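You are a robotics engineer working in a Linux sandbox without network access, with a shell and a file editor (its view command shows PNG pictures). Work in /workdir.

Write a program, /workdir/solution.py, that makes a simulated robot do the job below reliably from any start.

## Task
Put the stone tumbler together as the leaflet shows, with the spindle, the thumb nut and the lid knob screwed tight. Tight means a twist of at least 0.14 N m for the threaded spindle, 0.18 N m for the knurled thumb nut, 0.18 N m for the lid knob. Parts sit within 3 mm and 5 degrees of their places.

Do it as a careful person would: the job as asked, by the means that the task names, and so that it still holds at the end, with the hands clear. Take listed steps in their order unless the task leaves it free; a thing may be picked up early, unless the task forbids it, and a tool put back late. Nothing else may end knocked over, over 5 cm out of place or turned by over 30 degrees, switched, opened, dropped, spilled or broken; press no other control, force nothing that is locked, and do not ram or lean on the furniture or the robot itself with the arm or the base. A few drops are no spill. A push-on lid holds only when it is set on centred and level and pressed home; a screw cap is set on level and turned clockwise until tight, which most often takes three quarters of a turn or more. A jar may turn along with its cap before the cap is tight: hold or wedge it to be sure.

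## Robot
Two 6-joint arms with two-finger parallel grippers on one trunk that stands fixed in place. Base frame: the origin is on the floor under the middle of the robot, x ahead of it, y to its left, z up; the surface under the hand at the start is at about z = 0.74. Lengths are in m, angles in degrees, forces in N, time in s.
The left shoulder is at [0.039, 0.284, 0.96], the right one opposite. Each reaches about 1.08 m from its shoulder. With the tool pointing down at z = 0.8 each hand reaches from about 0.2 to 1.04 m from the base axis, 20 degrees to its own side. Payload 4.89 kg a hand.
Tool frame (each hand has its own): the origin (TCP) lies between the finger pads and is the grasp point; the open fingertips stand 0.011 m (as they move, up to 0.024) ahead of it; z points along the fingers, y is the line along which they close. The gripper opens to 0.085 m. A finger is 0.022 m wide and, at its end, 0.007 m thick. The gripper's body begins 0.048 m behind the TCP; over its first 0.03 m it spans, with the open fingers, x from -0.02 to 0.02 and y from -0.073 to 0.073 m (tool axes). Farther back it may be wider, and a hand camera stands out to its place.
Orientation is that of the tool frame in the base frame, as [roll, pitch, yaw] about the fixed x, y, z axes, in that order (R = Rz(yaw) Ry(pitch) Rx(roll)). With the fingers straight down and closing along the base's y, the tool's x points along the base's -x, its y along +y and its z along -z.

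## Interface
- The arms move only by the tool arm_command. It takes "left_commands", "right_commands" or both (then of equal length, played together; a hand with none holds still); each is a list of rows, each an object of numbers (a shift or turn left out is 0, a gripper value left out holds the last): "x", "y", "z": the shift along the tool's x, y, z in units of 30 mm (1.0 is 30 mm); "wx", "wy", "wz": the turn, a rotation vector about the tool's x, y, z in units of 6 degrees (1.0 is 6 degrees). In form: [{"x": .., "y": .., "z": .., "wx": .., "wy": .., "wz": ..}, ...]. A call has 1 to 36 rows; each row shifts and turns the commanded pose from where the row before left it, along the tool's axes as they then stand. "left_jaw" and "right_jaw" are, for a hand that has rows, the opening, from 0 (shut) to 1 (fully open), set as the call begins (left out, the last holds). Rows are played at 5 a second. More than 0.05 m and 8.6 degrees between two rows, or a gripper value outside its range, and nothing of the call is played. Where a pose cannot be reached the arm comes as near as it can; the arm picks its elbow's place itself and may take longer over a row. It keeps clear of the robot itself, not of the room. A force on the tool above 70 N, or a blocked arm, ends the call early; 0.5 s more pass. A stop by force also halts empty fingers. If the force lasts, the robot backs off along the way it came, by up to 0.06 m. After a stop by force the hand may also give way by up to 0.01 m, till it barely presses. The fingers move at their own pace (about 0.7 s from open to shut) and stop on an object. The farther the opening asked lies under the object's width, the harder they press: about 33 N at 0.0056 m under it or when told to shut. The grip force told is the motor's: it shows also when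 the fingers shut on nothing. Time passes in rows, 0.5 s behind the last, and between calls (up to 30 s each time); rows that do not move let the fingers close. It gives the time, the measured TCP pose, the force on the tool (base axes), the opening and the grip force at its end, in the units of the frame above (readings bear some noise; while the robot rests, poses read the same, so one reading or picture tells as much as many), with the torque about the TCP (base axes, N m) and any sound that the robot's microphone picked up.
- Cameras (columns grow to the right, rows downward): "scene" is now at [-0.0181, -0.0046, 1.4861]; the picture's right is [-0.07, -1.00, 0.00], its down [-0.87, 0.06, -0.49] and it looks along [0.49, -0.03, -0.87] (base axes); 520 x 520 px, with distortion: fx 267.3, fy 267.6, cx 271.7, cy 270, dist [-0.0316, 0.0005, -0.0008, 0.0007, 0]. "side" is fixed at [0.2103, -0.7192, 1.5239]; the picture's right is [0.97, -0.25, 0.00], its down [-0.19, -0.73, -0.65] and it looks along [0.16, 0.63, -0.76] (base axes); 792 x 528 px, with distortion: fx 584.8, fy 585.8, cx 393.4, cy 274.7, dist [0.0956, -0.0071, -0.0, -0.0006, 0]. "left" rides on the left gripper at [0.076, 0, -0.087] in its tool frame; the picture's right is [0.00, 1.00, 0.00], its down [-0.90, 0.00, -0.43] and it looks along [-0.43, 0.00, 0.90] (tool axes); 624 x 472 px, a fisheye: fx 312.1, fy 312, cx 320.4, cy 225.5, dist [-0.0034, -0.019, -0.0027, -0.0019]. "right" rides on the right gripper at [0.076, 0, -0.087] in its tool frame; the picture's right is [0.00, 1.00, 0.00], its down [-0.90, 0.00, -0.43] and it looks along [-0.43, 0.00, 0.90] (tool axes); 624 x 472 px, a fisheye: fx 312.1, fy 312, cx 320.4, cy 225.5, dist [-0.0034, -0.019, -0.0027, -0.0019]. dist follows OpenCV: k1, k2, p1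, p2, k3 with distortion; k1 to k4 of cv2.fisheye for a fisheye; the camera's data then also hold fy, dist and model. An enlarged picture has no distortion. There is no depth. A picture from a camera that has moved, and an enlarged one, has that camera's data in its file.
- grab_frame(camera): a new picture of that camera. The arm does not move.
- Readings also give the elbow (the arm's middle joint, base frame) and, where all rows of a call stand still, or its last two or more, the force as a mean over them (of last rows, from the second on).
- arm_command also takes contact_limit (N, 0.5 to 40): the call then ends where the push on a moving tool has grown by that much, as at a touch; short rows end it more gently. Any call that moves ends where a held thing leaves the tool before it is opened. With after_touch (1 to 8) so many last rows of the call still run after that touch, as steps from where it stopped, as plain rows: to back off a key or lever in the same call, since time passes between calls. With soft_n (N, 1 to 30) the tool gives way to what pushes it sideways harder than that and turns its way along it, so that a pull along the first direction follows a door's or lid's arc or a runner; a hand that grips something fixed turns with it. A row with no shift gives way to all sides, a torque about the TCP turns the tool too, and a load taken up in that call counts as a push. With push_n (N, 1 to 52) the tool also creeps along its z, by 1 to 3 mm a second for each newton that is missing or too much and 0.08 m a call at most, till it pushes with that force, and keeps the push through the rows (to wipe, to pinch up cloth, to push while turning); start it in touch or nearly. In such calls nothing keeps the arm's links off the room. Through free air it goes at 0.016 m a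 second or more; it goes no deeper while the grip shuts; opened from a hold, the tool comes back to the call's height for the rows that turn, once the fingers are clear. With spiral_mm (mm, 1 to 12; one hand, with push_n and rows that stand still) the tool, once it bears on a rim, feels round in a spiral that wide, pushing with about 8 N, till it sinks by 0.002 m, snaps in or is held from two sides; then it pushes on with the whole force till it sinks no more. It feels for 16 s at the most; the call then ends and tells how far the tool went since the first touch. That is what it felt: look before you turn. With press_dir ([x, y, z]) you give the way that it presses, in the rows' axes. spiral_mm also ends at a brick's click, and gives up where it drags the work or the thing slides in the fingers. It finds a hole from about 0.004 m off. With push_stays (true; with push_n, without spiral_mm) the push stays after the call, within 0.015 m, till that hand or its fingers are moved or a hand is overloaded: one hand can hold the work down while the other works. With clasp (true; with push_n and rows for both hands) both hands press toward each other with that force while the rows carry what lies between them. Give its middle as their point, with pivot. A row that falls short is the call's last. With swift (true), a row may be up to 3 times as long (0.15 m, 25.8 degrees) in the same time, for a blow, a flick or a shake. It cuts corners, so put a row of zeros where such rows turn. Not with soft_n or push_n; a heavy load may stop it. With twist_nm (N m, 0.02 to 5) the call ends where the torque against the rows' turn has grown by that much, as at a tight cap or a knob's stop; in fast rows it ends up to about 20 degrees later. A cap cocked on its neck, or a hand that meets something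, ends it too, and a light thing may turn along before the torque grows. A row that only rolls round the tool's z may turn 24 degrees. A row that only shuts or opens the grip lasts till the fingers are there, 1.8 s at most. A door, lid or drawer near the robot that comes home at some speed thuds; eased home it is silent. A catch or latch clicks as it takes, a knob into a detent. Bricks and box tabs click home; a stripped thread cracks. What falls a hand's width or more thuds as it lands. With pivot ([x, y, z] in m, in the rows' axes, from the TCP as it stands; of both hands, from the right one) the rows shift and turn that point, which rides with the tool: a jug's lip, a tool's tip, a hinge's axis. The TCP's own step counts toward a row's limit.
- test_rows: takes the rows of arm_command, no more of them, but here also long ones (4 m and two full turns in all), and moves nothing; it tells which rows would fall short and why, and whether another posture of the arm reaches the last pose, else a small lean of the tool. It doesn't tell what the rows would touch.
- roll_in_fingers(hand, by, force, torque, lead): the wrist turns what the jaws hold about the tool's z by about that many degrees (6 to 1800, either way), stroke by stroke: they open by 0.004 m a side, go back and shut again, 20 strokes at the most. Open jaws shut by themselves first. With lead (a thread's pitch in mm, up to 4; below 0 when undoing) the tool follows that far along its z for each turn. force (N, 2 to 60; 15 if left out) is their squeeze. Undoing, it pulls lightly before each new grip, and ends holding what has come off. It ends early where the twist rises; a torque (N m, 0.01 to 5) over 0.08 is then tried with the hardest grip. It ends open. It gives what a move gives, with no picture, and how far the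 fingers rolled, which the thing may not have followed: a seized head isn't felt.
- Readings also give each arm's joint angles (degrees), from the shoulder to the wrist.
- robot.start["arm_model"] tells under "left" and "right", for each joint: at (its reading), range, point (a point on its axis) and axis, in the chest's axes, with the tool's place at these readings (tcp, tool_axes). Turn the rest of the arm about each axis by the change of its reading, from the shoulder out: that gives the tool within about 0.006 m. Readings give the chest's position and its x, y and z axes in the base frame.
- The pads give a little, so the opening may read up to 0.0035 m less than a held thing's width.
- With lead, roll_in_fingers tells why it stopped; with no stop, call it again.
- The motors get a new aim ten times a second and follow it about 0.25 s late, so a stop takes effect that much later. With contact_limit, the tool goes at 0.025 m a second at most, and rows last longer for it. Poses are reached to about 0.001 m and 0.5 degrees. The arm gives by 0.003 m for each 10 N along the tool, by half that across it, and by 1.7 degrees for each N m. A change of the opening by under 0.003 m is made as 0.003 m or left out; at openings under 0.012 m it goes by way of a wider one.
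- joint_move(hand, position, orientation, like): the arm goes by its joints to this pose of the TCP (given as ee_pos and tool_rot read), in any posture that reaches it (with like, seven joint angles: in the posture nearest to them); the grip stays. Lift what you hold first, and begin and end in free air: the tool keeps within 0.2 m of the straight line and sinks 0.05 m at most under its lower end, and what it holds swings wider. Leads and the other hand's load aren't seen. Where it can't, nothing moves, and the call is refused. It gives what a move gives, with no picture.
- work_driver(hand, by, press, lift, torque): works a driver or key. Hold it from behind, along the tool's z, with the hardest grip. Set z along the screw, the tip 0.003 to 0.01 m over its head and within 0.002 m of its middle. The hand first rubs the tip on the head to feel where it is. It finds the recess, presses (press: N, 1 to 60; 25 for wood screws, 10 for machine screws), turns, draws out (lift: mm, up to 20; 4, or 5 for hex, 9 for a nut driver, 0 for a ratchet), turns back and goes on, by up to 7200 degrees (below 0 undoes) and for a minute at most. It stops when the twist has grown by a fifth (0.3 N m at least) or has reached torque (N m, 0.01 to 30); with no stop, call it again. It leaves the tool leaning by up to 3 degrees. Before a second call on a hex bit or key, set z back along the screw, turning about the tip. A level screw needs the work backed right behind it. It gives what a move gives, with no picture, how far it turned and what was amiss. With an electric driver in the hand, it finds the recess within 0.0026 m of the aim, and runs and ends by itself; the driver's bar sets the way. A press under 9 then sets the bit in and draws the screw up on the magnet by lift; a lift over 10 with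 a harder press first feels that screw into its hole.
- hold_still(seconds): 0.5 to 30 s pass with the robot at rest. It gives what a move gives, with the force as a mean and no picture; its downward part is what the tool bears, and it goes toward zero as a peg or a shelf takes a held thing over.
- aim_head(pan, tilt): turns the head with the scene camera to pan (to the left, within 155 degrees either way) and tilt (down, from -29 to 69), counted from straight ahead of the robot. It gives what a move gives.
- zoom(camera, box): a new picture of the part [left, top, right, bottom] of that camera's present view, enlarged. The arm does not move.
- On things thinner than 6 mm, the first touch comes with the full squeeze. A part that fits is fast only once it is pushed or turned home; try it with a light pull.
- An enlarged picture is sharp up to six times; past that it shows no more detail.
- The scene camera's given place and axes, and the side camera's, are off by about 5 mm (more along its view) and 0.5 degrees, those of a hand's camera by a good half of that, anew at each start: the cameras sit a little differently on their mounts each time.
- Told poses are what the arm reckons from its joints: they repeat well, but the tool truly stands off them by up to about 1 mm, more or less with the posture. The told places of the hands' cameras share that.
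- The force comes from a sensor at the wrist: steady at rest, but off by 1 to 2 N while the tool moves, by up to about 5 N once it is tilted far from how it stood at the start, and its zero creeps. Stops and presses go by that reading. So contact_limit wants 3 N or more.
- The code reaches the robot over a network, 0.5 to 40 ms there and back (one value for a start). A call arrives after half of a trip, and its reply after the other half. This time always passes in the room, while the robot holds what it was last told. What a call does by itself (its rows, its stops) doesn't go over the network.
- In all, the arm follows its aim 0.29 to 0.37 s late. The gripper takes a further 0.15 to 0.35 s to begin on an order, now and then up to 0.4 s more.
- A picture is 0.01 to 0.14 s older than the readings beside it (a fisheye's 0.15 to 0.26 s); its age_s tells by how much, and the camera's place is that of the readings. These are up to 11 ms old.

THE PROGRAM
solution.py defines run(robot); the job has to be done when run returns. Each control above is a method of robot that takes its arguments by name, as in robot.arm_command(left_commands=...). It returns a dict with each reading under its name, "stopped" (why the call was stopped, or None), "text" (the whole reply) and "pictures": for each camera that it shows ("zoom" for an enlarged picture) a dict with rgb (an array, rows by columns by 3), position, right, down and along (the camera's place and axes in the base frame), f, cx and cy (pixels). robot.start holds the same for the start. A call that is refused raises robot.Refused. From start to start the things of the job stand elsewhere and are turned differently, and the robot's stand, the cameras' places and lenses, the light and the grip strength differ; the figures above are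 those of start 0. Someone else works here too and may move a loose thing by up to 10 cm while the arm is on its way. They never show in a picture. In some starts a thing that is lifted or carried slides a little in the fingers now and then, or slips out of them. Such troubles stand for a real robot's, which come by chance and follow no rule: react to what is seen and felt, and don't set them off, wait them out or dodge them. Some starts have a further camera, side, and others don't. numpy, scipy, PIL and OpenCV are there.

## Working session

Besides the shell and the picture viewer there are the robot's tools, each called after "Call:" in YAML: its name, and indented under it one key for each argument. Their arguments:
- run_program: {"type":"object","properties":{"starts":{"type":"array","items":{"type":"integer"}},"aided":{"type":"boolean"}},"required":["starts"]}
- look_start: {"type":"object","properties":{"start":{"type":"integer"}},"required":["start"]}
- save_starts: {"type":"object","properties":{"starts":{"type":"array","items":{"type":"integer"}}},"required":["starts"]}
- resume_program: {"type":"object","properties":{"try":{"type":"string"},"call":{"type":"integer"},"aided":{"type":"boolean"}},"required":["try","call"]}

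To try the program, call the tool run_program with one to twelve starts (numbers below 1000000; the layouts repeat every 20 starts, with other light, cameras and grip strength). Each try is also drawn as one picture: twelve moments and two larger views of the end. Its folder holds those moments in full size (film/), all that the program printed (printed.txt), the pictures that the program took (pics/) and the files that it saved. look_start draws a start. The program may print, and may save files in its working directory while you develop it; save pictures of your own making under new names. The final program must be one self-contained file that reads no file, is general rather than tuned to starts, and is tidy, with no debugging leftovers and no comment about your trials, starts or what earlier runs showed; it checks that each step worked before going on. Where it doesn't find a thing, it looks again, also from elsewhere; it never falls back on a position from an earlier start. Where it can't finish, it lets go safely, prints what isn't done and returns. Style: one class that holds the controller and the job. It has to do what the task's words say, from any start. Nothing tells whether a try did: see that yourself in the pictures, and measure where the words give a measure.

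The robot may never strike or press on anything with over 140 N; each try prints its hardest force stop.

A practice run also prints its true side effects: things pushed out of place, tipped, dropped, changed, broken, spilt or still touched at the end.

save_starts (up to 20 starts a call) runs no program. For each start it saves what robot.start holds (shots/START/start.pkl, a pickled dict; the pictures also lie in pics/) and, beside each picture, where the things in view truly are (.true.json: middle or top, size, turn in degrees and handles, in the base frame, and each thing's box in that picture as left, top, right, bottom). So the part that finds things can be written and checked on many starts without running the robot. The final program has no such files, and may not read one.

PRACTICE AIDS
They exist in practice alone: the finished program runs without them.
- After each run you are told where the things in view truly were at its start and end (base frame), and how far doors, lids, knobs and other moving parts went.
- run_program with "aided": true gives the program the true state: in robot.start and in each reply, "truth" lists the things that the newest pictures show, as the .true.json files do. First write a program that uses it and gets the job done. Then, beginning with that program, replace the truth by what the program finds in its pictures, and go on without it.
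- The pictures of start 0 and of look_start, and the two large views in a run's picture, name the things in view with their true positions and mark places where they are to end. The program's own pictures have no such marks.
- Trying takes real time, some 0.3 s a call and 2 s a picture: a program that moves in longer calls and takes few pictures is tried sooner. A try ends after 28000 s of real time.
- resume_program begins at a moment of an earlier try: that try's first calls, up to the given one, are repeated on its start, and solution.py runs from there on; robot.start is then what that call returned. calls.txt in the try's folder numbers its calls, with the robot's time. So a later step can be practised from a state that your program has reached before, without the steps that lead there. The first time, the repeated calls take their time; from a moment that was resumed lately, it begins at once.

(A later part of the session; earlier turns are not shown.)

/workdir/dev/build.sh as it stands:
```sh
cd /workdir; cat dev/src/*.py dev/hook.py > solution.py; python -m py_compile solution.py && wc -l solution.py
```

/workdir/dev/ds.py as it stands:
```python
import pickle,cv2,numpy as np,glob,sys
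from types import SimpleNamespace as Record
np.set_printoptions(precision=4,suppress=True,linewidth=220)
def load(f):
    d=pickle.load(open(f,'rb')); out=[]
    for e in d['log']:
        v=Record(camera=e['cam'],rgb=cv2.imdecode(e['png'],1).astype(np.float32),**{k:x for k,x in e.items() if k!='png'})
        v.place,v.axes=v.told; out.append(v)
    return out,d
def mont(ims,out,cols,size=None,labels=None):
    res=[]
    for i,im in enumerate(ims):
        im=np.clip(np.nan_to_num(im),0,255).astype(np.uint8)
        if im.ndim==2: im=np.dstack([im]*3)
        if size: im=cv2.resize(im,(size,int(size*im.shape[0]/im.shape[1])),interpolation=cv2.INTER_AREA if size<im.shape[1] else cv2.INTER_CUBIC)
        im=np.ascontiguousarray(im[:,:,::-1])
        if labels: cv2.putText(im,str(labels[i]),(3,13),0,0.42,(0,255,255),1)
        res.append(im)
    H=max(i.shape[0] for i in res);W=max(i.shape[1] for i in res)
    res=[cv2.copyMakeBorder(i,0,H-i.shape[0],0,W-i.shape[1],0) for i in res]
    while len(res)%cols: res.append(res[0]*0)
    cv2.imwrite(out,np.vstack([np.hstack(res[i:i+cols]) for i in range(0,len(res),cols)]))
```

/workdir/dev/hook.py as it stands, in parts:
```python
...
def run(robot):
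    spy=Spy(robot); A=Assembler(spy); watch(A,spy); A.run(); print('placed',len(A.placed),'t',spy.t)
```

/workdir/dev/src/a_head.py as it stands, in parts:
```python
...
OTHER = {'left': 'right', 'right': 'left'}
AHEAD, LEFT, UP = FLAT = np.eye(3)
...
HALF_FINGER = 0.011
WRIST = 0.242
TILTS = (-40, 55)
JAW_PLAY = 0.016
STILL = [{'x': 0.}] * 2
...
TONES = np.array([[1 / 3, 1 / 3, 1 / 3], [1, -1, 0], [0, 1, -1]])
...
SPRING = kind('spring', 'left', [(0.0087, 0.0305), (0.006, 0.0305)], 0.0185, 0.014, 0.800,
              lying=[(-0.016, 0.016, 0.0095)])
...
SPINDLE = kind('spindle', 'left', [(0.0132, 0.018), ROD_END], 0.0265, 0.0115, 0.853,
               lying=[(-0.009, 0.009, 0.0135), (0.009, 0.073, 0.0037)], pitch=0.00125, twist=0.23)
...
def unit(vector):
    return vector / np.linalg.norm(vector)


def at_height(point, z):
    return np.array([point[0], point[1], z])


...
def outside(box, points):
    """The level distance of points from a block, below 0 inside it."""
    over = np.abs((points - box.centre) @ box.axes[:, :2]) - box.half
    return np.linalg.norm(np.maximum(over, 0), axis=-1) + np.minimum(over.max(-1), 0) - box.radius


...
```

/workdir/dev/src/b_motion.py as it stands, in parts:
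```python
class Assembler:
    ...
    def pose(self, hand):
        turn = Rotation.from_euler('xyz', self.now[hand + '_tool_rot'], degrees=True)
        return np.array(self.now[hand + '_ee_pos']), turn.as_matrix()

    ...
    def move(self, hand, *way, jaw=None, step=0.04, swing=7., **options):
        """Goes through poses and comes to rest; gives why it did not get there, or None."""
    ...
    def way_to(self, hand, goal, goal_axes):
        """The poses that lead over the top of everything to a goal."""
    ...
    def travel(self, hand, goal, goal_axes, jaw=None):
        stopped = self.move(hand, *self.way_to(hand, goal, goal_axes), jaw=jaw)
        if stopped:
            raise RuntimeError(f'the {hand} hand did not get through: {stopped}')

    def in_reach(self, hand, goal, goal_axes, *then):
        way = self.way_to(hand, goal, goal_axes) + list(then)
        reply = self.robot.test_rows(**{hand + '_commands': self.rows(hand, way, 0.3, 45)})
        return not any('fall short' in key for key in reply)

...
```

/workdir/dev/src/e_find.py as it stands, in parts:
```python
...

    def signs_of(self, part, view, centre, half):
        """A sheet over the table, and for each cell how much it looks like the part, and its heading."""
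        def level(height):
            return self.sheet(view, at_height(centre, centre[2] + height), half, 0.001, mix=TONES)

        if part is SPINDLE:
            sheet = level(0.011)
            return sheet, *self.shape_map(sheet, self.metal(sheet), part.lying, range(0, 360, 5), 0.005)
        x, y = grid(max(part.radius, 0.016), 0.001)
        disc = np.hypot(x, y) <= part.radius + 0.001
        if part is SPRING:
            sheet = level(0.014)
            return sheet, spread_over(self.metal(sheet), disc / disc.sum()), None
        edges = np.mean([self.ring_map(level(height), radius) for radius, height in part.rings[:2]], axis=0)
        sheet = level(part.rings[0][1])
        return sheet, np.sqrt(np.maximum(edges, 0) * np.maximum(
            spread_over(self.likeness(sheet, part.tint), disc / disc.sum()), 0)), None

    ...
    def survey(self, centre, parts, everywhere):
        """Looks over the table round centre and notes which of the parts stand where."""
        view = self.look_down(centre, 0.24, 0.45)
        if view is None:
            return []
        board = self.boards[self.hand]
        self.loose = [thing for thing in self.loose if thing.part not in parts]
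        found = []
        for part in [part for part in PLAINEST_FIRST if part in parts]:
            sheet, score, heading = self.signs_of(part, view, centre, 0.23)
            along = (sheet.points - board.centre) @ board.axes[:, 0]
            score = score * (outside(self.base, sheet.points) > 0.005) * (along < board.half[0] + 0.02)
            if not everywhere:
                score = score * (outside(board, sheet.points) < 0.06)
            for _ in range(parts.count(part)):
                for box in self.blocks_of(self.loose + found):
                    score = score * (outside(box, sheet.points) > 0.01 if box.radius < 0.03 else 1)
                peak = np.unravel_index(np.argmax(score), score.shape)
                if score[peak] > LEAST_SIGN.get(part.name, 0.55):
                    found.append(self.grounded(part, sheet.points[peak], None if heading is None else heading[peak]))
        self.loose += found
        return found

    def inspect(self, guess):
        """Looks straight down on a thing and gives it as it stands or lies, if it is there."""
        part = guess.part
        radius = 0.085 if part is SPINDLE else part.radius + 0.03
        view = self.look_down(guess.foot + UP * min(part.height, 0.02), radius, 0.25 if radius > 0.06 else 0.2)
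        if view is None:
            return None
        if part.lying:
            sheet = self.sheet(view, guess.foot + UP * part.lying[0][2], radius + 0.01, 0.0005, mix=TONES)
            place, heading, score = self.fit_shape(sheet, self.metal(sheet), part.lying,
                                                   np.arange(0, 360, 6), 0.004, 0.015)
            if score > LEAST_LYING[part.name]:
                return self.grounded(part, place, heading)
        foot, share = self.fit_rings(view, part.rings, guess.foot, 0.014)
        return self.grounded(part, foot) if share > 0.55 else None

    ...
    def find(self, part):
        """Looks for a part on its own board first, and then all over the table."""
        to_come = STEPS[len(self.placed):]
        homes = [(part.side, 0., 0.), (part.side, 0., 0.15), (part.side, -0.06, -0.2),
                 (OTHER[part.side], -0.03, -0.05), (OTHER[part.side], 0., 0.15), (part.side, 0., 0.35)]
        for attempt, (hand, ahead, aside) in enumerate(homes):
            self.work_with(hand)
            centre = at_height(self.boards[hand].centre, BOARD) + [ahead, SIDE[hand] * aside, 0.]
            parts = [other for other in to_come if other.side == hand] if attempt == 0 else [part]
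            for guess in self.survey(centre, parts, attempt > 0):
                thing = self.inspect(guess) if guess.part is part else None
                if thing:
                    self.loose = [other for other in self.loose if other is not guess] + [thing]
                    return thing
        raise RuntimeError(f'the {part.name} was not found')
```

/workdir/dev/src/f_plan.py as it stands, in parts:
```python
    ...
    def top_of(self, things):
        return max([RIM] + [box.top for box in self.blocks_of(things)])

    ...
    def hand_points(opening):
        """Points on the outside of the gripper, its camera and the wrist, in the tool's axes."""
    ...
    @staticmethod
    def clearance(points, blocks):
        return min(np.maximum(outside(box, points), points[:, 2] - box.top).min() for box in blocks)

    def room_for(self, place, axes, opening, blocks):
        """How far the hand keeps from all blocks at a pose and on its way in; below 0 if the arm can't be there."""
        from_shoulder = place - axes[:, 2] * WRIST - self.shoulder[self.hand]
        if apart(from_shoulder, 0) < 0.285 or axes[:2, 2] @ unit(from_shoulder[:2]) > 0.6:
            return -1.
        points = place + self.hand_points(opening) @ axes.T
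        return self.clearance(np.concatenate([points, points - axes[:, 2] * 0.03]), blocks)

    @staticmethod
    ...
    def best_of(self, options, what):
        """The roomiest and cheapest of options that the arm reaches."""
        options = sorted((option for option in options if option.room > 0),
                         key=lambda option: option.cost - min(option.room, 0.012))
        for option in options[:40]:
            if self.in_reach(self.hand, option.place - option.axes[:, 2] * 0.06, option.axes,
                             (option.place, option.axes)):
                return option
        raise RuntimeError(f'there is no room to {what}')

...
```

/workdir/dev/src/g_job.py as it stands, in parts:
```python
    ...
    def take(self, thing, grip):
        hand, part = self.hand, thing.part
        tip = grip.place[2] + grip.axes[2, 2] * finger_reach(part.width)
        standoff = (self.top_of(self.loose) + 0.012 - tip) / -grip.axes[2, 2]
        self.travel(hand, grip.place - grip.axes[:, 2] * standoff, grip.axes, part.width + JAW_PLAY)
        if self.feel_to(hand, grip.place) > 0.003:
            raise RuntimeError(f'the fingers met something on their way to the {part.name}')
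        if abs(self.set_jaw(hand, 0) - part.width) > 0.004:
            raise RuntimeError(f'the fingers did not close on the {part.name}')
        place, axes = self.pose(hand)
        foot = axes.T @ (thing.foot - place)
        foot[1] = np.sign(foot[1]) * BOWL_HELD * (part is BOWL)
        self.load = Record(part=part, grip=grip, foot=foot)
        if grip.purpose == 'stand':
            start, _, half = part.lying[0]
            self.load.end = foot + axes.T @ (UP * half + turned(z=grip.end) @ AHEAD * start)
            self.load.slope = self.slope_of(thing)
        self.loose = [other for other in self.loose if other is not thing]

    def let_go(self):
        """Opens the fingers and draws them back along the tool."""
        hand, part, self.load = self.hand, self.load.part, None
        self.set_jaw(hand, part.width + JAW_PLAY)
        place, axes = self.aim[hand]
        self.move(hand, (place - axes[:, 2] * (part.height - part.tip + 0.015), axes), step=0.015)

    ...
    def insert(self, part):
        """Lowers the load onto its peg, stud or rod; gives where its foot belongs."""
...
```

```bash
cd /workdir; f=runs/017_start3/log.txt; grep -v "^#" $f | cut -c1-200 | grep -v survey; echo; grep -B8 -A3 "did not close" $f | cut -c1-190; sed -n '/install spindle/,$p' $f | cut -c1-190 | head -50
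```

```text
calib True [ 0.74  3.38  0.54  0.02  0.   -0.07] [ 0.5626 -0.0411  0.8   ] -4.53 truth [([0.564, -0.041, 0.775], -94.0)]
calib True [ 2.23  2.01 -6.97 -0.   -0.04 -0.37] [ 0.5641 -0.041   0.8   ] -4.07 truth [([0.564, -0.041, 0.775], -94.0)]
=== install spring call 28 t 58.0
inspect spring (array([0.5418, 0.3017, 0.74  ]), None) truth ([0.543, 0.302, 0.756], 0)
grip fit yaw 0 tilt 0 room 0.0032
sight spring [ 0.6036 -0.0058  0.7999] 1.0
load spring expected [0.0004 0.     0.0383] seen [0.     0.0003 0.0403] 0.73
   truth: foot [-0.0008 -0.0004  0.0383] tilt 1 yaw -68.0 hand [-0.3  0.  -0. ]
short by 0.0005007089081471294
=== install spring call 46 t 89.0
inspect spring (array([0.5628, 0.1152, 0.749 ]), None) truth ([0.564, 0.115, 0.765], 0)
grip fit yaw 0 tilt 0 room 0.0181
sight spring [ 0.5277 -0.      0.7999] 1.0
load spring expected [-0.      0.      0.0376] seen [0.0046 0.0007 0.0331] 0.54
   truth: foot [-0.0007 -0.0006  0.0372] tilt 0 yaw 33.0 hand [-0.3  0.  -0. ]
short by -9.961480090070474e-05
=== install spring call 63 t 117.4
inspect spring (array([0.5751, 0.1968, 0.749 ]), None) truth ([0.576, 0.197, 0.765], 0)
grip fit yaw 0 tilt 0 room 0.0386
TROUBLE the fingers did not close on the spring
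=== install spring call 73 t 134.0
inspect spring (array([0.5919, 0.2694, 0.749 ]), None) truth ([0.593, 0.27, 0.765], 0)
grip fit yaw 0 tilt 0 room 0.0122
sight spring [ 0.5221 -0.0757  0.8   ] 1.0
load spring expected [ 0.     -0.      0.0383] seen [0.0058 0.     0.0321] 0.61
   truth: foot [-0.001  -0.0006  0.0387] tilt 0 yaw 84.0 hand [-0.2  0.3  0.2]
short by -0.00010035410125863731
=== install spring call 90 t 164.0
inspect spring (array([0.498 , 0.2659, 0.749 ]), None) truth ([0.499, 0.266, 0.765], 0)
grip fit yaw 50 tilt 0 room 0.0101
sight spring [ 0.5978 -0.0817  0.8   ] 1.0
load spring expected [0.0003 0.     0.0383] seen [-0.0003 -0.0001  0.04  ] 0.73
   truth: foot [-0.0013 -0.0004  0.038 ] tilt 1 yaw -22.0 hand [ 0.2 -0.2  0.1]
short by 1.51045280771811e-06
=== install deck call 107 t 196.3
inspect deck (array([0.6926, 0.2307, 0.749 ]), None) truth ([0.694, 0.231, 0.771], 0)
grip fit yaw 0 tilt 0 room 0.0225
deck yaw (np.float32(0.37631956), np.float64(-9.5))
   truth: foot [-0.0006  0.0002  0.0424] tilt 30 yaw -9.0 hand [ -0.1 -29.8   0.1]
sight deck [ 0.5628 -0.0408  0.8   ] 1.0
load deck expected [0.0002 0.     0.0423] seen [ 0.0002 -0.0002  0.0422] 0.74
   truth: foot [-0.0009 -0.      0.0418] tilt 0 yaw -4.0 hand [ 5.4  0.1 -0.1]
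short by -0.00029966585671559187
=== install spindle call 128 t 239.2
inspect spindle (array([0.4816, 0.1759, 0.749 ]), np.float64(86.4)) truth ([0.484, 0.207, 0.758], 99)
grip stand yaw 86 tilt 55 room 0.0019
release [0.5217 0.2222 0.7763] [90. 40. -0.] room 0.0218
TROUBLE the spindle left the fingers
=== install spindle call 140 t 268.2
inspect spindle (array([0.5451, 0.1709, 0.749 ]), np.float64(279.6)) truth ([0.552, 0.142, 0.758], 99)
grip shift yaw 280 tilt 0 room 0.0434
release [0.5517 0.2313 0.7749] [-90.   0.  -0.] room 0.0208
inspect spindle (array([0.5446, 0.2359, 0.749 ]), np.float64(274.8)) truth ([0.548, 0.206, 0.758], 99)
grip stand yaw 275 tilt 55 room 0.0133
release [0.5511 0.2193 0.7764] [-90. -40.  -0.] room 0.0337
TROUBLE the left hand did not get through: stopped in row 9 (left hand): the arm was blocked (forearm on something outside); the commanded pose is now the measured one
=== install spindle call 189 t 374.7
TROUBLE the left hand did not get through: stopped in row 9 (left hand): the arm was blocked (forearm on something outside); the commanded pose is now the measured one

#65 t121 l n15 [0.582  0.1747 1.1112] [ 0. -0. -0.] F [-0.1, -0.3, -0.4] Mz 0.01 w 0.085   
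survey [('deck', [0.692, 0.23]), ('spindle', [0.481, 0.175]), ('spring', [0.577, 0.197]), ('spring', [0.498, 0.268])]
#68 t126 l n12 [0.6533 0.1968 0.8815] [0. 0. 0.] F [-0.1, -0.2, 0.3] Mz 0.02 w 0.085   
inspect spring (array([0.5751, 0.1968, 0.749 ]), None) truth ([0.576, 0.197, 0.765], 0)
grip fit yaw 0 tilt 0 room 0.0386
#71 t129 l n7 [0.5747 0.1973 0.8287] [ 0.  0. -0.] F [-0.1, -0.4, 0.2] Mz 0.01 w 0.0339   
#72 t132 l n15 [0.575  0.1971 0.7873] [ 0.  0. -0.] F [-0.2, -0.3, 0.2] Mz 0.0 w 0.0339 {'contact_limit': 5}  
#73 t134 l n2 [0.575  0.1971 0.7873] [ 0.  0. -0.] F [-0.3, -0.1, 0.2] Mz 0.01 w 0.0   
TROUBLE the fingers did not close on the spring
=== install spring call 73 t 134.0
#75 t138 l n15 [0.5828 0.1748 1.1111] [ 0. -0.  0.] F [0.2, -0.1, -0.2] Mz 0.0 w 0.085   
survey [('deck', [0.692, 0.229]), ('spindle', [0.481, 0.174]), ('spring', [0.595, 0.271]), ('spring', [0.498, 0.268])]
=== install spindle call 128 t 239.2
#130 t243 l n15 [0.5831 0.1746 1.1115] [-0.  0.  0.] F [0.0, -0.4, 0.0] Mz 0.01 w 0.085   
survey [('spindle', [0.481, 0.174])]
#133 t247 l n9 [0.5469 0.1727 0.9312] [-0.  0.  0.] F [-0.2, -0.5, 0.3] Mz 0.0 w 0.085   
inspect spindle (array([0.4816, 0.1759, 0.749 ]), np.float64(86.4)) truth ([0.484, 0.207, 0.758], 99)
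grip stand yaw 86 tilt 55 room 0.0019
#136 t255 l n29 [0.4853 0.2346 0.8014] [ 86. -55.   3.] F [-1.5, -0.2, -1.1] Mz 0.19 w 0.0425   
#137 t259 l n17 [0.4833 0.1949 0.7736] [ 86. -55.   3.] F [-1.7, 0.2, -0.1] Mz 0.23 w 0.0425 {'contact_limit': 5}  
#138 t260 l n2 [0.4832 0.1953 0.7742] [ 86. -55.   4.] F [-1.9, -0.5, 2.8] Mz 0.19 w 0.0265   
release [0.5217 0.2222 0.7763] [90. 40. -0.] room 0.0218
#140 t268 l n34 [0.5217 0.2219 0.8009] [90. 40. -0.] F [0.7, -0.1, 1.0] Mz 0.08 w 0.0  stopped in row 33 (left hand): the held thing left the tool; the commanded pose is now the thud
TROUBLE the spindle left the fingers
=== install spindle call 140 t 268.2
#142 t275 l n29 [0.5824 0.1745 1.1118] [ 0.  0. -0.] F [-0.4, -0.3, 0.1] Mz -0.01 w 0.085   
survey [('spindle', [0.545, 0.172])]
#145 t278 l n9 [0.611  0.1709 0.931 ] [ 0.  0. -0.] F [0.0, -0.2, 0.2] Mz -0.01 w 0.085   
inspect spindle (array([0.5451, 0.1709, 0.749 ]), np.float64(279.6)) truth ([0.552, 0.142, 0.758], 99)
grip shift yaw 280 tilt 0 room 0.0434
#148 t285 l n24 [0.5458 0.1663 0.8113] [-81.  -0.   0.] F [-0.1, 0.0, 0.1] Mz 0.02 w 0.0421   
#149 t289 l n14 [0.5457 0.1664 0.7748] [-81.  -0.   0.] F [0.0, -0.1, 0.5] Mz 0.0 w 0.0421 {'contact_limit': 5}  
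#150 t290 l n2 [0.5456 0.1663 0.7749] [-81.  -0.   0.] F [-0.5, -0.1, 0.5] Mz 0.0 w 0.0257   
release [0.5517 0.2313 0.7749] [-90.   0.  -0.] room 0.0208
#152 t297 l n16 [0.5516 0.2316 0.7994] [-90.   0.   0.] F [-0.2, -0.5, -0.3] Mz 0.02 w 0.0257   
#153 t299 l n11 [0.5523 0.2314 0.7748] [-90.   0.   0.] F [-0.4, 0.1, 0.1] Mz 0.01 w 0.0257 {'contact_limit': 4} stopped in row 9 (left hand): the force on the tool changed by as much as was
#154 t301 l n2 [0.5523 0.2314 0.7748] [-90.   0.   0.] F [-0.1, 0.1, 0.1] Mz 0.01 w 0.0429   
#155 t304 l n11 [0.5515 0.2314 0.8603] [-90.   0.   0.] F [-0.4, -0.2, -0.4] Mz -0.01 w 0.0429   
#157 t309 l n24 [0.5814 0.1746 1.1111] [-0. -0. -0.] F [-0.3, 0.0, -0.1] Mz -0.01 w 0.085   
survey [('spindle', [0.544, 0.237])]
#160 t313 l n10 [0.6099 0.2361 0.9316] [-0.  0. -0.] F [-0.6, -0.2, 0.1] Mz 0.0 w 0.085   
inspect spindle (array([0.5446, 0.2359, 0.749 ]), np.float64(274.8)) truth ([0.548, 0.206, 0.758], 99)
grip stand yaw 275 tilt 55 room 0.0133
#163 t321 l n29 [0.5495 0.1768 0.8011] [-85.  55.   5.] F [1.2, 0.0, 0.8] Mz 0.18 w 0.0425   
#164 t325 l n17 [0.5458 0.2164 0.7734] [-85.  55.   5.] F [1.2, -0.1, 0.7] Mz 0.18 w 0.0425 {'contact_limit': 5}  
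#165 t327 l n2 [0.5458 0.2164 0.7735] [-85.  55.   5.] F [1.4, -0.3, 0.9] Mz 0.18 w 0.0269   
release [0.5511 0.2193 0.7764] [-90. -40.  -0.] room 0.0337
#167 t335 l n34 [0.5509 0.2194 0.8011] [-90. -40.  -0.] F [-1.3, -0.3, -1.6] Mz 0.14 w 0.0269   
#168 t337 l n11 [0.5509 0.2194 0.778 ] [-90. -40.  -0.] F [-0.7, -0.1, -0.1] Mz 0.12 w 0.0269 {'contact_limit': 4} stopped in row 9 (left hand): the force on the tool changed by as much as w
#169 t339 l n2 [0.5509 0.2194 0.778 ] [-90. -40.  -0.] F [-1.1, 0.2, -0.3] Mz 0.12 w 0.0429   
#170 t342 l n11 [0.5509 0.2739 0.8428] [-90. -40.  -0.] F [-1.4, 0.1, -0.9] Mz 0.14 w 0.0429   
#172 t348 l n27 [0.5831 0.1739 1.1109] [-0.  0. -0.] F [-0.3, 0.2, -0.4] Mz 0.0 w 0.085   
survey []
#175 t352 l n8 [0.5814 0.324  1.1119] [ 0. -0. -0.] F [-0.2, -0.3, 0.2] Mz 0.01 w 0.085   
survey []
#178 t357 l n16 [ 0.5222 -0.026   1.1111] [ 0. -0. -0.] F [-0.3, 0.0, 0.2] Mz 0.01 w 0.085   
survey []
#180 t362 l n16 [0.4801 0.3383 1.1005] [ 0. -0. -0.] F [0.0, -0.2, -0.1] Mz 0.01 w 0.085   
#182 t365 r n11 [ 0.5791 -0.2221  1.1138] [ 0.  0. -0.] F [0.3, -0.5, -0.1] Mz 0.0 w 0.085   
survey []
#185 t369 r n10 [ 0.6095 -0.4218  1.1134] [ 0. -0. -0.] F [0.5, 0.3, 0.5] Mz 0.0 w 0.085   
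survey []
```

View /workdir/runs/017_start3/film.png

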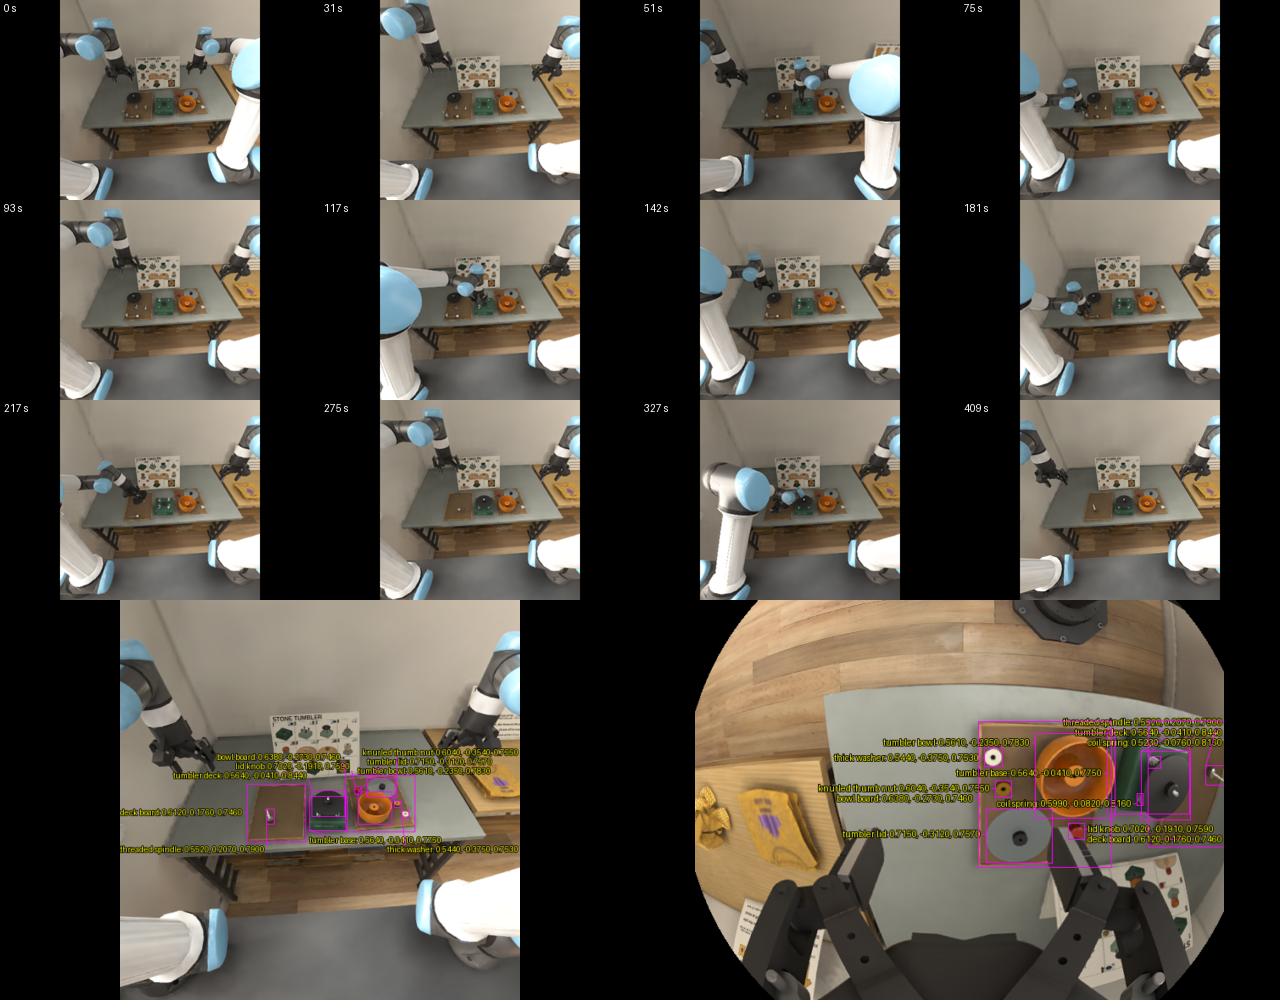

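```bash
cd /workdir; f=runs/017_start3/log.txt; grep -B3 -A1 "blocked" $f | cut -c1-200 | head -12; cat > dev/vw.py <<'EOF'
import pickle,sys,cv2,numpy as np
sys.path.insert(0,'dev')
from ds import *
def views(run):
    out=[]; f=open(run+'/views.pkl','rb')
    while True:
        try: e=pickle.load(f)
        except EOFError: break
        v=Record(rgb=cv2.imdecode(e['png'],1).astype(np.float32),**{k:x for k,x in e.items() if k!='png'}); v.run=run
        p,a=v.told; from scipy.spatial.transform import Rotation as R
        v.place,v.axes=p+a@v.err[:3]/1000,a@R.from_rotvec(v.err[3:],degrees=True).as_matrix(); out.append(v)
    return out
if __name__=='__main__':
    tags=sys.argv[1].split(','); V=[v for r in sys.argv[4:] for v in views(r) if v.tag in tags or '%s:%s'%(v.tag,v.part) in tags]
    mont([v.rgb for v in V],'my/v.png',int(sys.argv[2]),int(sys.argv[3]),['%s %s %d'%(v.run.split('start')[1],v.tag[:6],v.n) for v in V])
EOF
python dev/vw.py see_load,deck_yaw,sight 6 260 runs/017_start3
python - <<'EOF'
import cv2,numpy as np
ims=[cv2.resize(cv2.imread('shots/%d/pics/000_scene.png'%i),(260,260),interpolation=cv2.INTER_AREA)[:200] for i in range(20)]
ims=[np.clip(i*(110/i.mean()),0,255).astype(np.uint8) for i in ims]
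cv2.imwrite('my/w.png',np.vstack([np.hstack(ims[i:i+5]) for i in range(0,20,5)]))
EOF
```

```text
#185 t369 r n10 [ 0.6095 -0.4218  1.1134] [ 0. -0. -0.] F [0.5, 0.3, 0.5] Mz 0.0 w 0.085   
survey []
#187 t372 r n7 [ 0.4801 -0.4206  1.1   ] [-0.  0. -0.] F [0.6, -0.2, 0.2] Mz 0.01 w 0.085   
#189 t375 l n10 [0.5775 0.5148 1.1118] [-0. -0.  0.] F [-0.3, -0.1, 0.1] Mz -0.01 w 0.085  stopped in row 9 (left hand): the arm was blocked (forearm on something outside); the comm 
TROUBLE the left hand did not get through: stopped in row 9 (left hand): the arm was blocked (forearm on something outside); the commanded pose is now the measured one
=== install spindle call 189 t 374.7
--
#204 t399 r n10 [ 0.6098 -0.4221  1.1139] [-0.  0. -0.] F [0.5, 0.2, 0.6] Mz -0.01 w 0.085   
survey []
#206 t402 r n7 [ 0.4801 -0.4212  1.1004] [0. 0. 0.] F [0.4, -0.1, 0.2] Mz 0.02 w 0.085   
#208 t405 l n10 [0.5773 0.5145 1.1108] [-0. -0.  0.] F [-0.6, -0.1, -0.2] Mz 0.0 w 0.085  stopped in row 9 (left hand): the arm was blocked (forearm on something outside); the comm 
TROUBLE the left hand did not get through: stopped in row 9 (left hand): the arm was blocked (forearm on something outside); the commanded pose is now the measured one
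```

View /workdir/my/v.png

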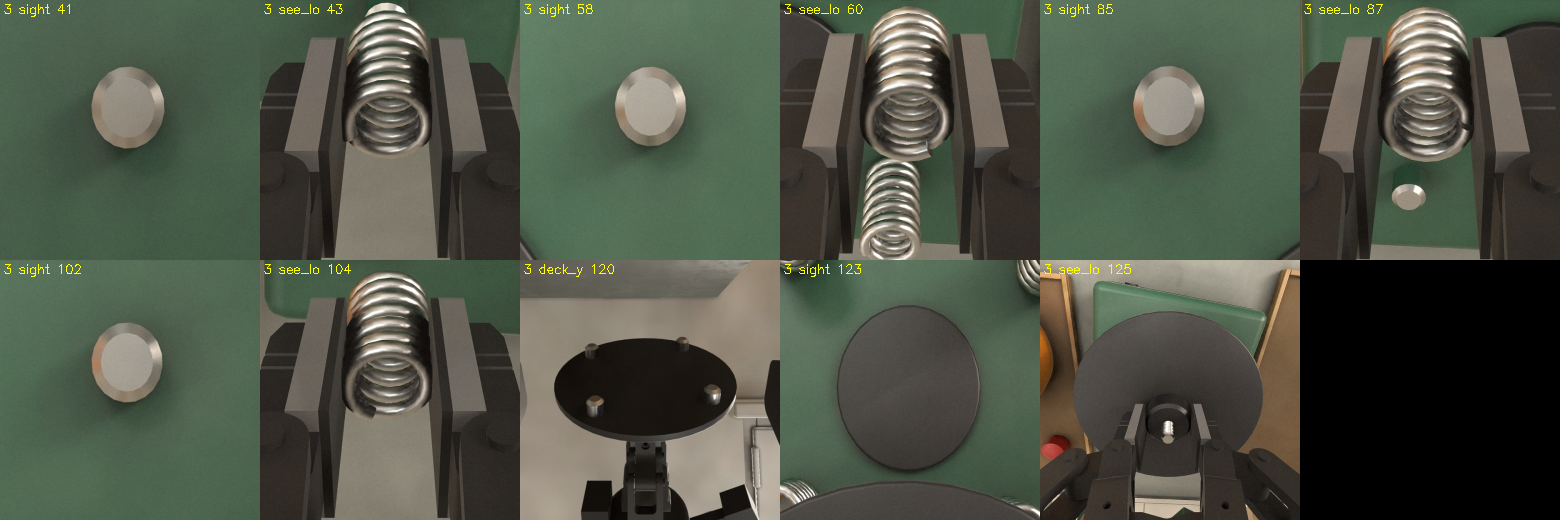

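View /workdir/my/w.png

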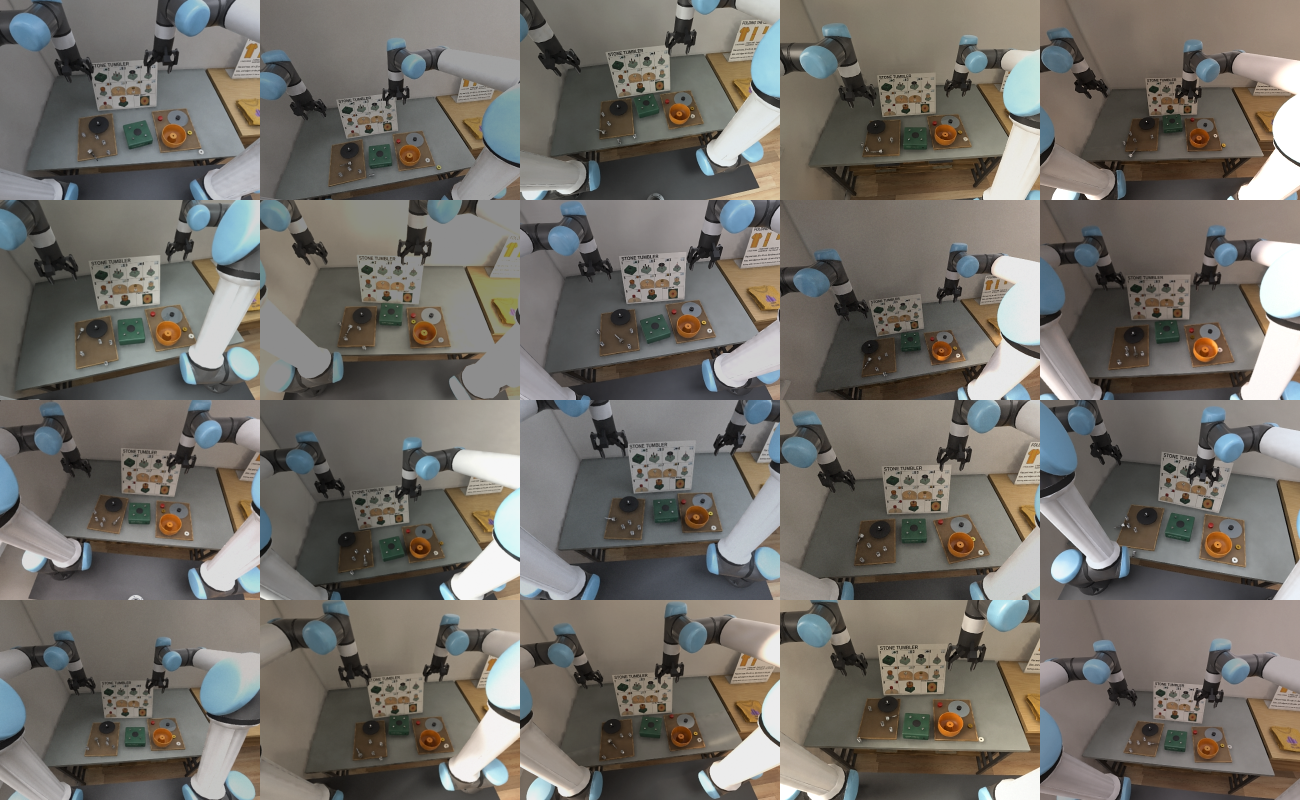

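```bash
cd /workdir; cat > /tmp/wall.py <<'EOF'
import pickle,json,cv2,numpy as np,sys
sys.path.insert(0,'dev'); from ds import *
ims=[];lab=[]
for i in range(20):
    s=pickle.load(open('shots/%d/start.pkl'%i,'rb')); p=s['pictures']['scene']
    T={t['name']:t for t in (lambda j:j if isinstance(j,list) else j.get('things') or list(j.values())[0])(json.load(open('shots/%d/pics/000_scene.true.json'%i)))}
    b=np.array(T['tumbler base']['centre']); l=np.array(T['tumbler leaflet']['centre']); db=np.array(T['deck board']['centre']); bb=np.array(T['bowl board']['centre'])
    X,Y=np.meshgrid(np.arange(0.7,-0.35,-0.004),np.arange(0.9,0.2,-0.004),indexing='ij')
    P=np.dstack([X+b[0],Y+b[1],X*0+0.74])-p['position']; R=np.column_stack([p['right'],p['down'],p['along']]); Q=P@R
    K=np.array([[p['f'],0,p['cx']],[0,p.get('fy',p['f']),p['cy']],[0,0,1]])
    uv=cv2.projectPoints(Q.reshape(-1,3),np.zeros(3),np.zeros(3),K,np.array(p['dist'],float))[0].reshape(*X.shape,2).astype(np.float32)
    im=cv2.remap(p['rgb'],uv[...,0],uv[...,1],1).astype(float); im*=120/im.mean()
    for y in(0.6,0.7,0.8): im[::6,int((0.9-y)/0.004)]=(255,0,0)
    ims.append(im); lab.append('%d'%i); print(i,'leaflet-base %.3f deckboard-base %.3f bowlboard-base %.3f  leaflet-deckboard %.3f base y %.3f yaw %.0f'%(l[1]-b[1],db[1]-b[1],bb[1]-b[1],l[1]-db[1],b[1],T['tumbler leaflet']['yaw']))
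mont(ims,'my/w.png',10,None,lab)
EOF
python /tmp/wall.py
```

```text
0 leaflet-base 0.057 deckboard-base 0.259 bowlboard-base -0.246  leaflet-deckboard -0.202 base y -0.040 yaw -89
1 leaflet-base 0.040 deckboard-base 0.229 bowlboard-base -0.237  leaflet-deckboard -0.189 base y 0.019 yaw -89
2 leaflet-base 0.001 deckboard-base 0.223 bowlboard-base -0.247  leaflet-deckboard -0.222 base y -0.039 yaw -89
3 leaflet-base 0.034 deckboard-base 0.217 bowlboard-base -0.232  leaflet-deckboard -0.183 base y -0.041 yaw -88
4 leaflet-base -0.008 deckboard-base 0.227 bowlboard-base -0.231  leaflet-deckboard -0.235 base y 0.011 yaw -89
5 leaflet-base -0.039 deckboard-base 0.219 bowlboard-base -0.243  leaflet-deckboard -0.258 base y -0.082 yaw -95
6 leaflet-base 0.003 deckboard-base 0.220 bowlboard-base -0.238  leaflet-deckboard -0.217 base y 0.020 yaw -94
7 leaflet-base -0.053 deckboard-base 0.225 bowlboard-base -0.235  leaflet-deckboard -0.278 base y -0.085 yaw -94Traceback (most recent call last):
  File "/tmp/wall.py", line 7, in <module>
    b=np.array(T['tumbler base']['centre']); l=np.array(T['tumbler leaflet']['centre']); db=np.array(T['deck board']['centre']); bb=np.array(T['bowl board']['centre'])
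                                                        ~^^^^^^^^^^^^^^^^^^^
KeyError: 'tumbler leaflet'
```

View /workdir/my/w.png

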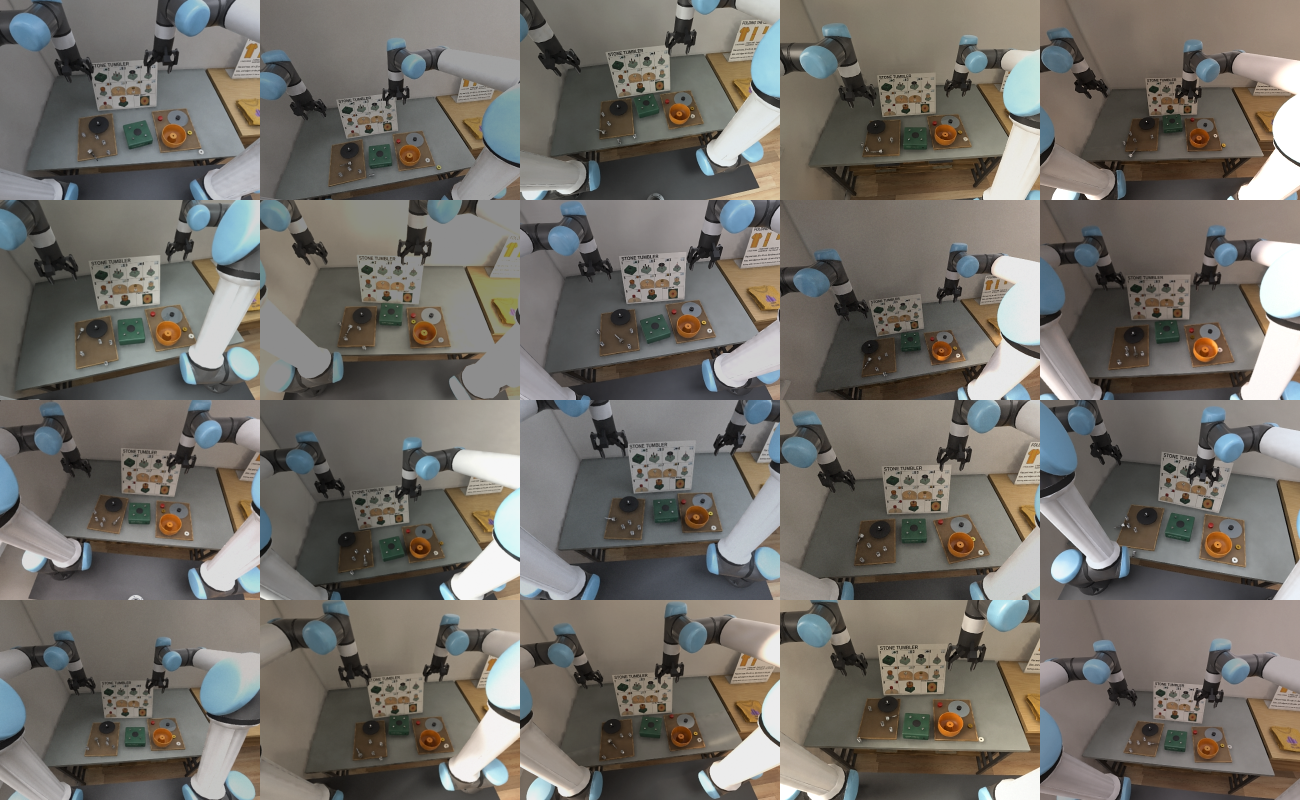

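```bash
cd /workdir; sed -i "s/l=np.array(T\['tumbler leaflet'\]\['centre'\]); db=np.array(T\['deck board'\]\['centre'\]); bb=np.array(T\['bowl board'\]\['centre'\])/pass/; s/; print(i,.*$//; s/lab.append('%d'%i)/lab.append('%d by %.2f'%(i,b[1]))/" /tmp/wall.py; python /tmp/wall.py
```

```text
(no output)
```

View /workdir/my/w.png

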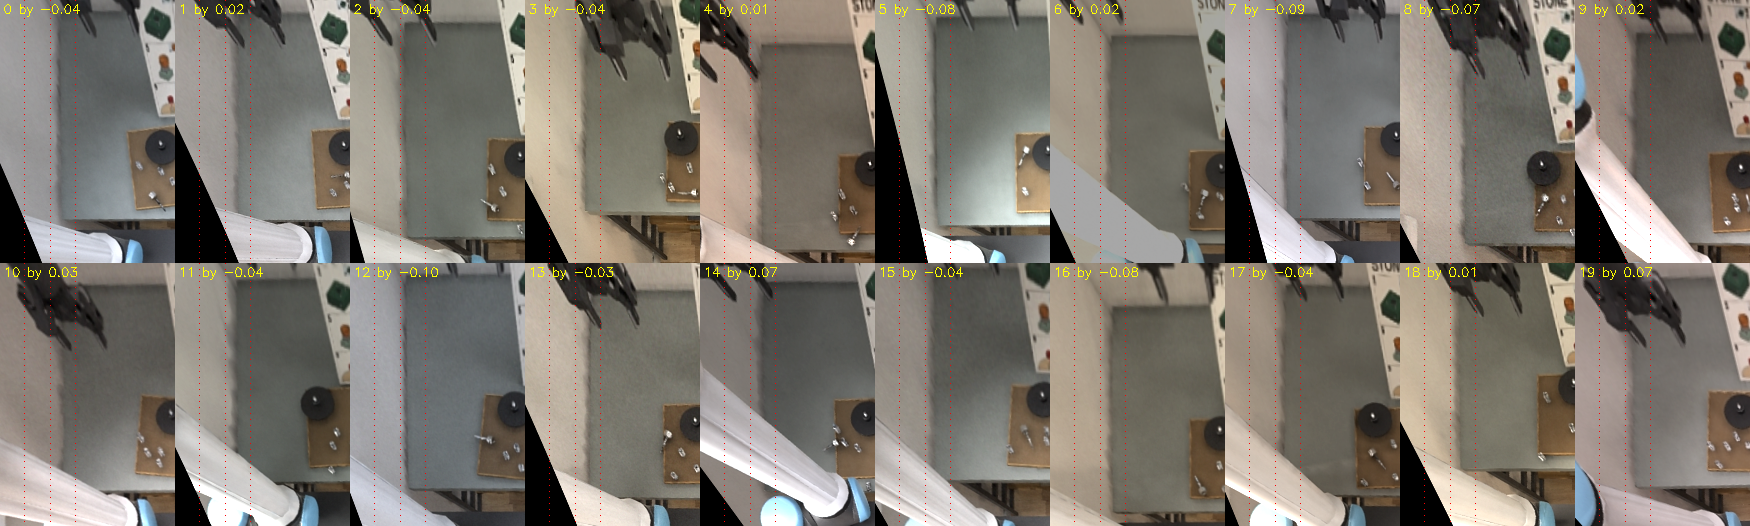

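```bash
cd /workdir; cat > dev/ed.py <<'EOF'
import glob
def rep(old,new,count=1):
    hits=[f for f in sorted(glob.glob('/workdir/dev/src/*.py'))+['/workdir/dev/hook.py'] if old in open(f).read()]
    assert len(hits)==1,(old[:60],hits)
    s=open(hits[0]).read(); assert s.count(old)==count,(old[:60],s.count(old)); open(hits[0],'w').write(s.replace(old,new))
def method(name,new):
    """replace a whole method of the class"""
    import re
    for f in sorted(glob.glob('/workdir/dev/src/*.py')):
        s=open(f).read(); m=re.search(r'^(    @staticmethod\n)?    def %s\(.*?(?=^    (def |@|# ---)|^def |\Z)'%name,s,re.S|re.M)
        if m:
            open(f,'w').write(s[:m.start()]+(new.strip('\n')+'\n\n' if new.strip() else '')+s[m.end():]); return
    raise KeyError(name)
EOF
python - <<'EOF'
import sys; sys.path.insert(0,'dev'); from ed import *
rep("WRIST = 0.242\n","WRIST = 0.242\nELBOW_ROOM = 0.48\n")
method('in_reach','''
    def has_elbow_room(self, hand, place, axes):
        """Whether the arm keeps off its own shoulder, the table top and the table's ends at this pose."""
        wrist = place - axes[:, 2] * WRIST
        outward = (wrist - self.shoulder[hand])[:2]
        return (np.linalg.norm(outward) > 0.285 and axes[:2, 2] @ unit(outward) < 0.6
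                and (self.base is None or abs(wrist[1] - self.base.centre[1]) < ELBOW_ROOM))

    def in_reach(self, hand, place, axes):
        if not self.has_elbow_room(hand, place, axes):
            return False
        rows = self.rows(hand, self.way_to(hand, place, axes), 0.3, 45)
        return not any('fall short' in key for key in self.robot.test_rows(**{hand + '_commands': rows}))
''')
method('room_for','''
    def room_for(self, place, axes, opening, blocks):
        """How far the hand keeps from all blocks at a pose; below 0 if it cannot be there."""
        if not self.has_elbow_room(self.hand, place, axes):
            return -1.
        points = place + self.hand_points(opening) @ axes.T
        return min(np.maximum(outside(box, points), points[:, 2] - box.top).min() for box in blocks)
''')
method('clearance','')
rep("""option.place - option.axes[:, 2] * 0.06, option.axes,
                             (option.place, option.axes)):""","option.place, option.axes):")
rep("""        standoff = (self.top_of(self.loose) + 0.012 - tip) / -grip.axes[2, 2]
        self.travel(hand, grip.place - grip.axes[:, 2] * standoff, grip.axes, part.width + JAW_PLAY)
""","""        over = grip.place + UP * (self.top_of(self.loose) + 0.02 - tip)
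        self.travel(hand, over, grip.axes, part.width + JAW_PLAY)
""")
rep("""        self.move(hand, (place - axes[:, 2] * (part.height - part.tip + 0.015), axes), step=0.015)""",
"""        self.move(hand, (place + UP * (part.height - part.tip + 0.015), axes), step=0.015)""")
rep("Opens the fingers and draws them back along the tool.","Opens the fingers and lifts them clear.")
rep("""    def signs_of(self, part, view, centre, half):
        \"\"\"A sheet over the table, and for each cell how much it looks like the part, and its heading.\"\"\"
        def level(height):
            return self.sheet(view, at_height(centre, centre[2] + height), half, 0.001, mix=TONES)

        if part is SPINDLE:""","""    def signs_of(self, part, view, centre, among_springs):
        \"\"\"A sheet over the table, and for each cell how much it looks like the part, and its heading.\"\"\"
        def level(height):
            return self.sheet(view, centre + UP * height, 0.23, 0.001, mix=TONES)

        if part is SPINDLE and among_springs:""")
rep("""        if part is SPRING:
            sheet = level(0.014)""","""        if part.lying:
            sheet = level(0.014)""")
rep("self.signs_of(part, view, centre, 0.23)","self.signs_of(part, view, centre, len(self.placed) < 4)")
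rep("""(OTHER[part.side], 0., 0.15), (part.side, 0., 0.35)]""","""(OTHER[part.side], 0., 0.15)]""")
EOF
sh dev/build.sh
```

```text
934 solution.py
```

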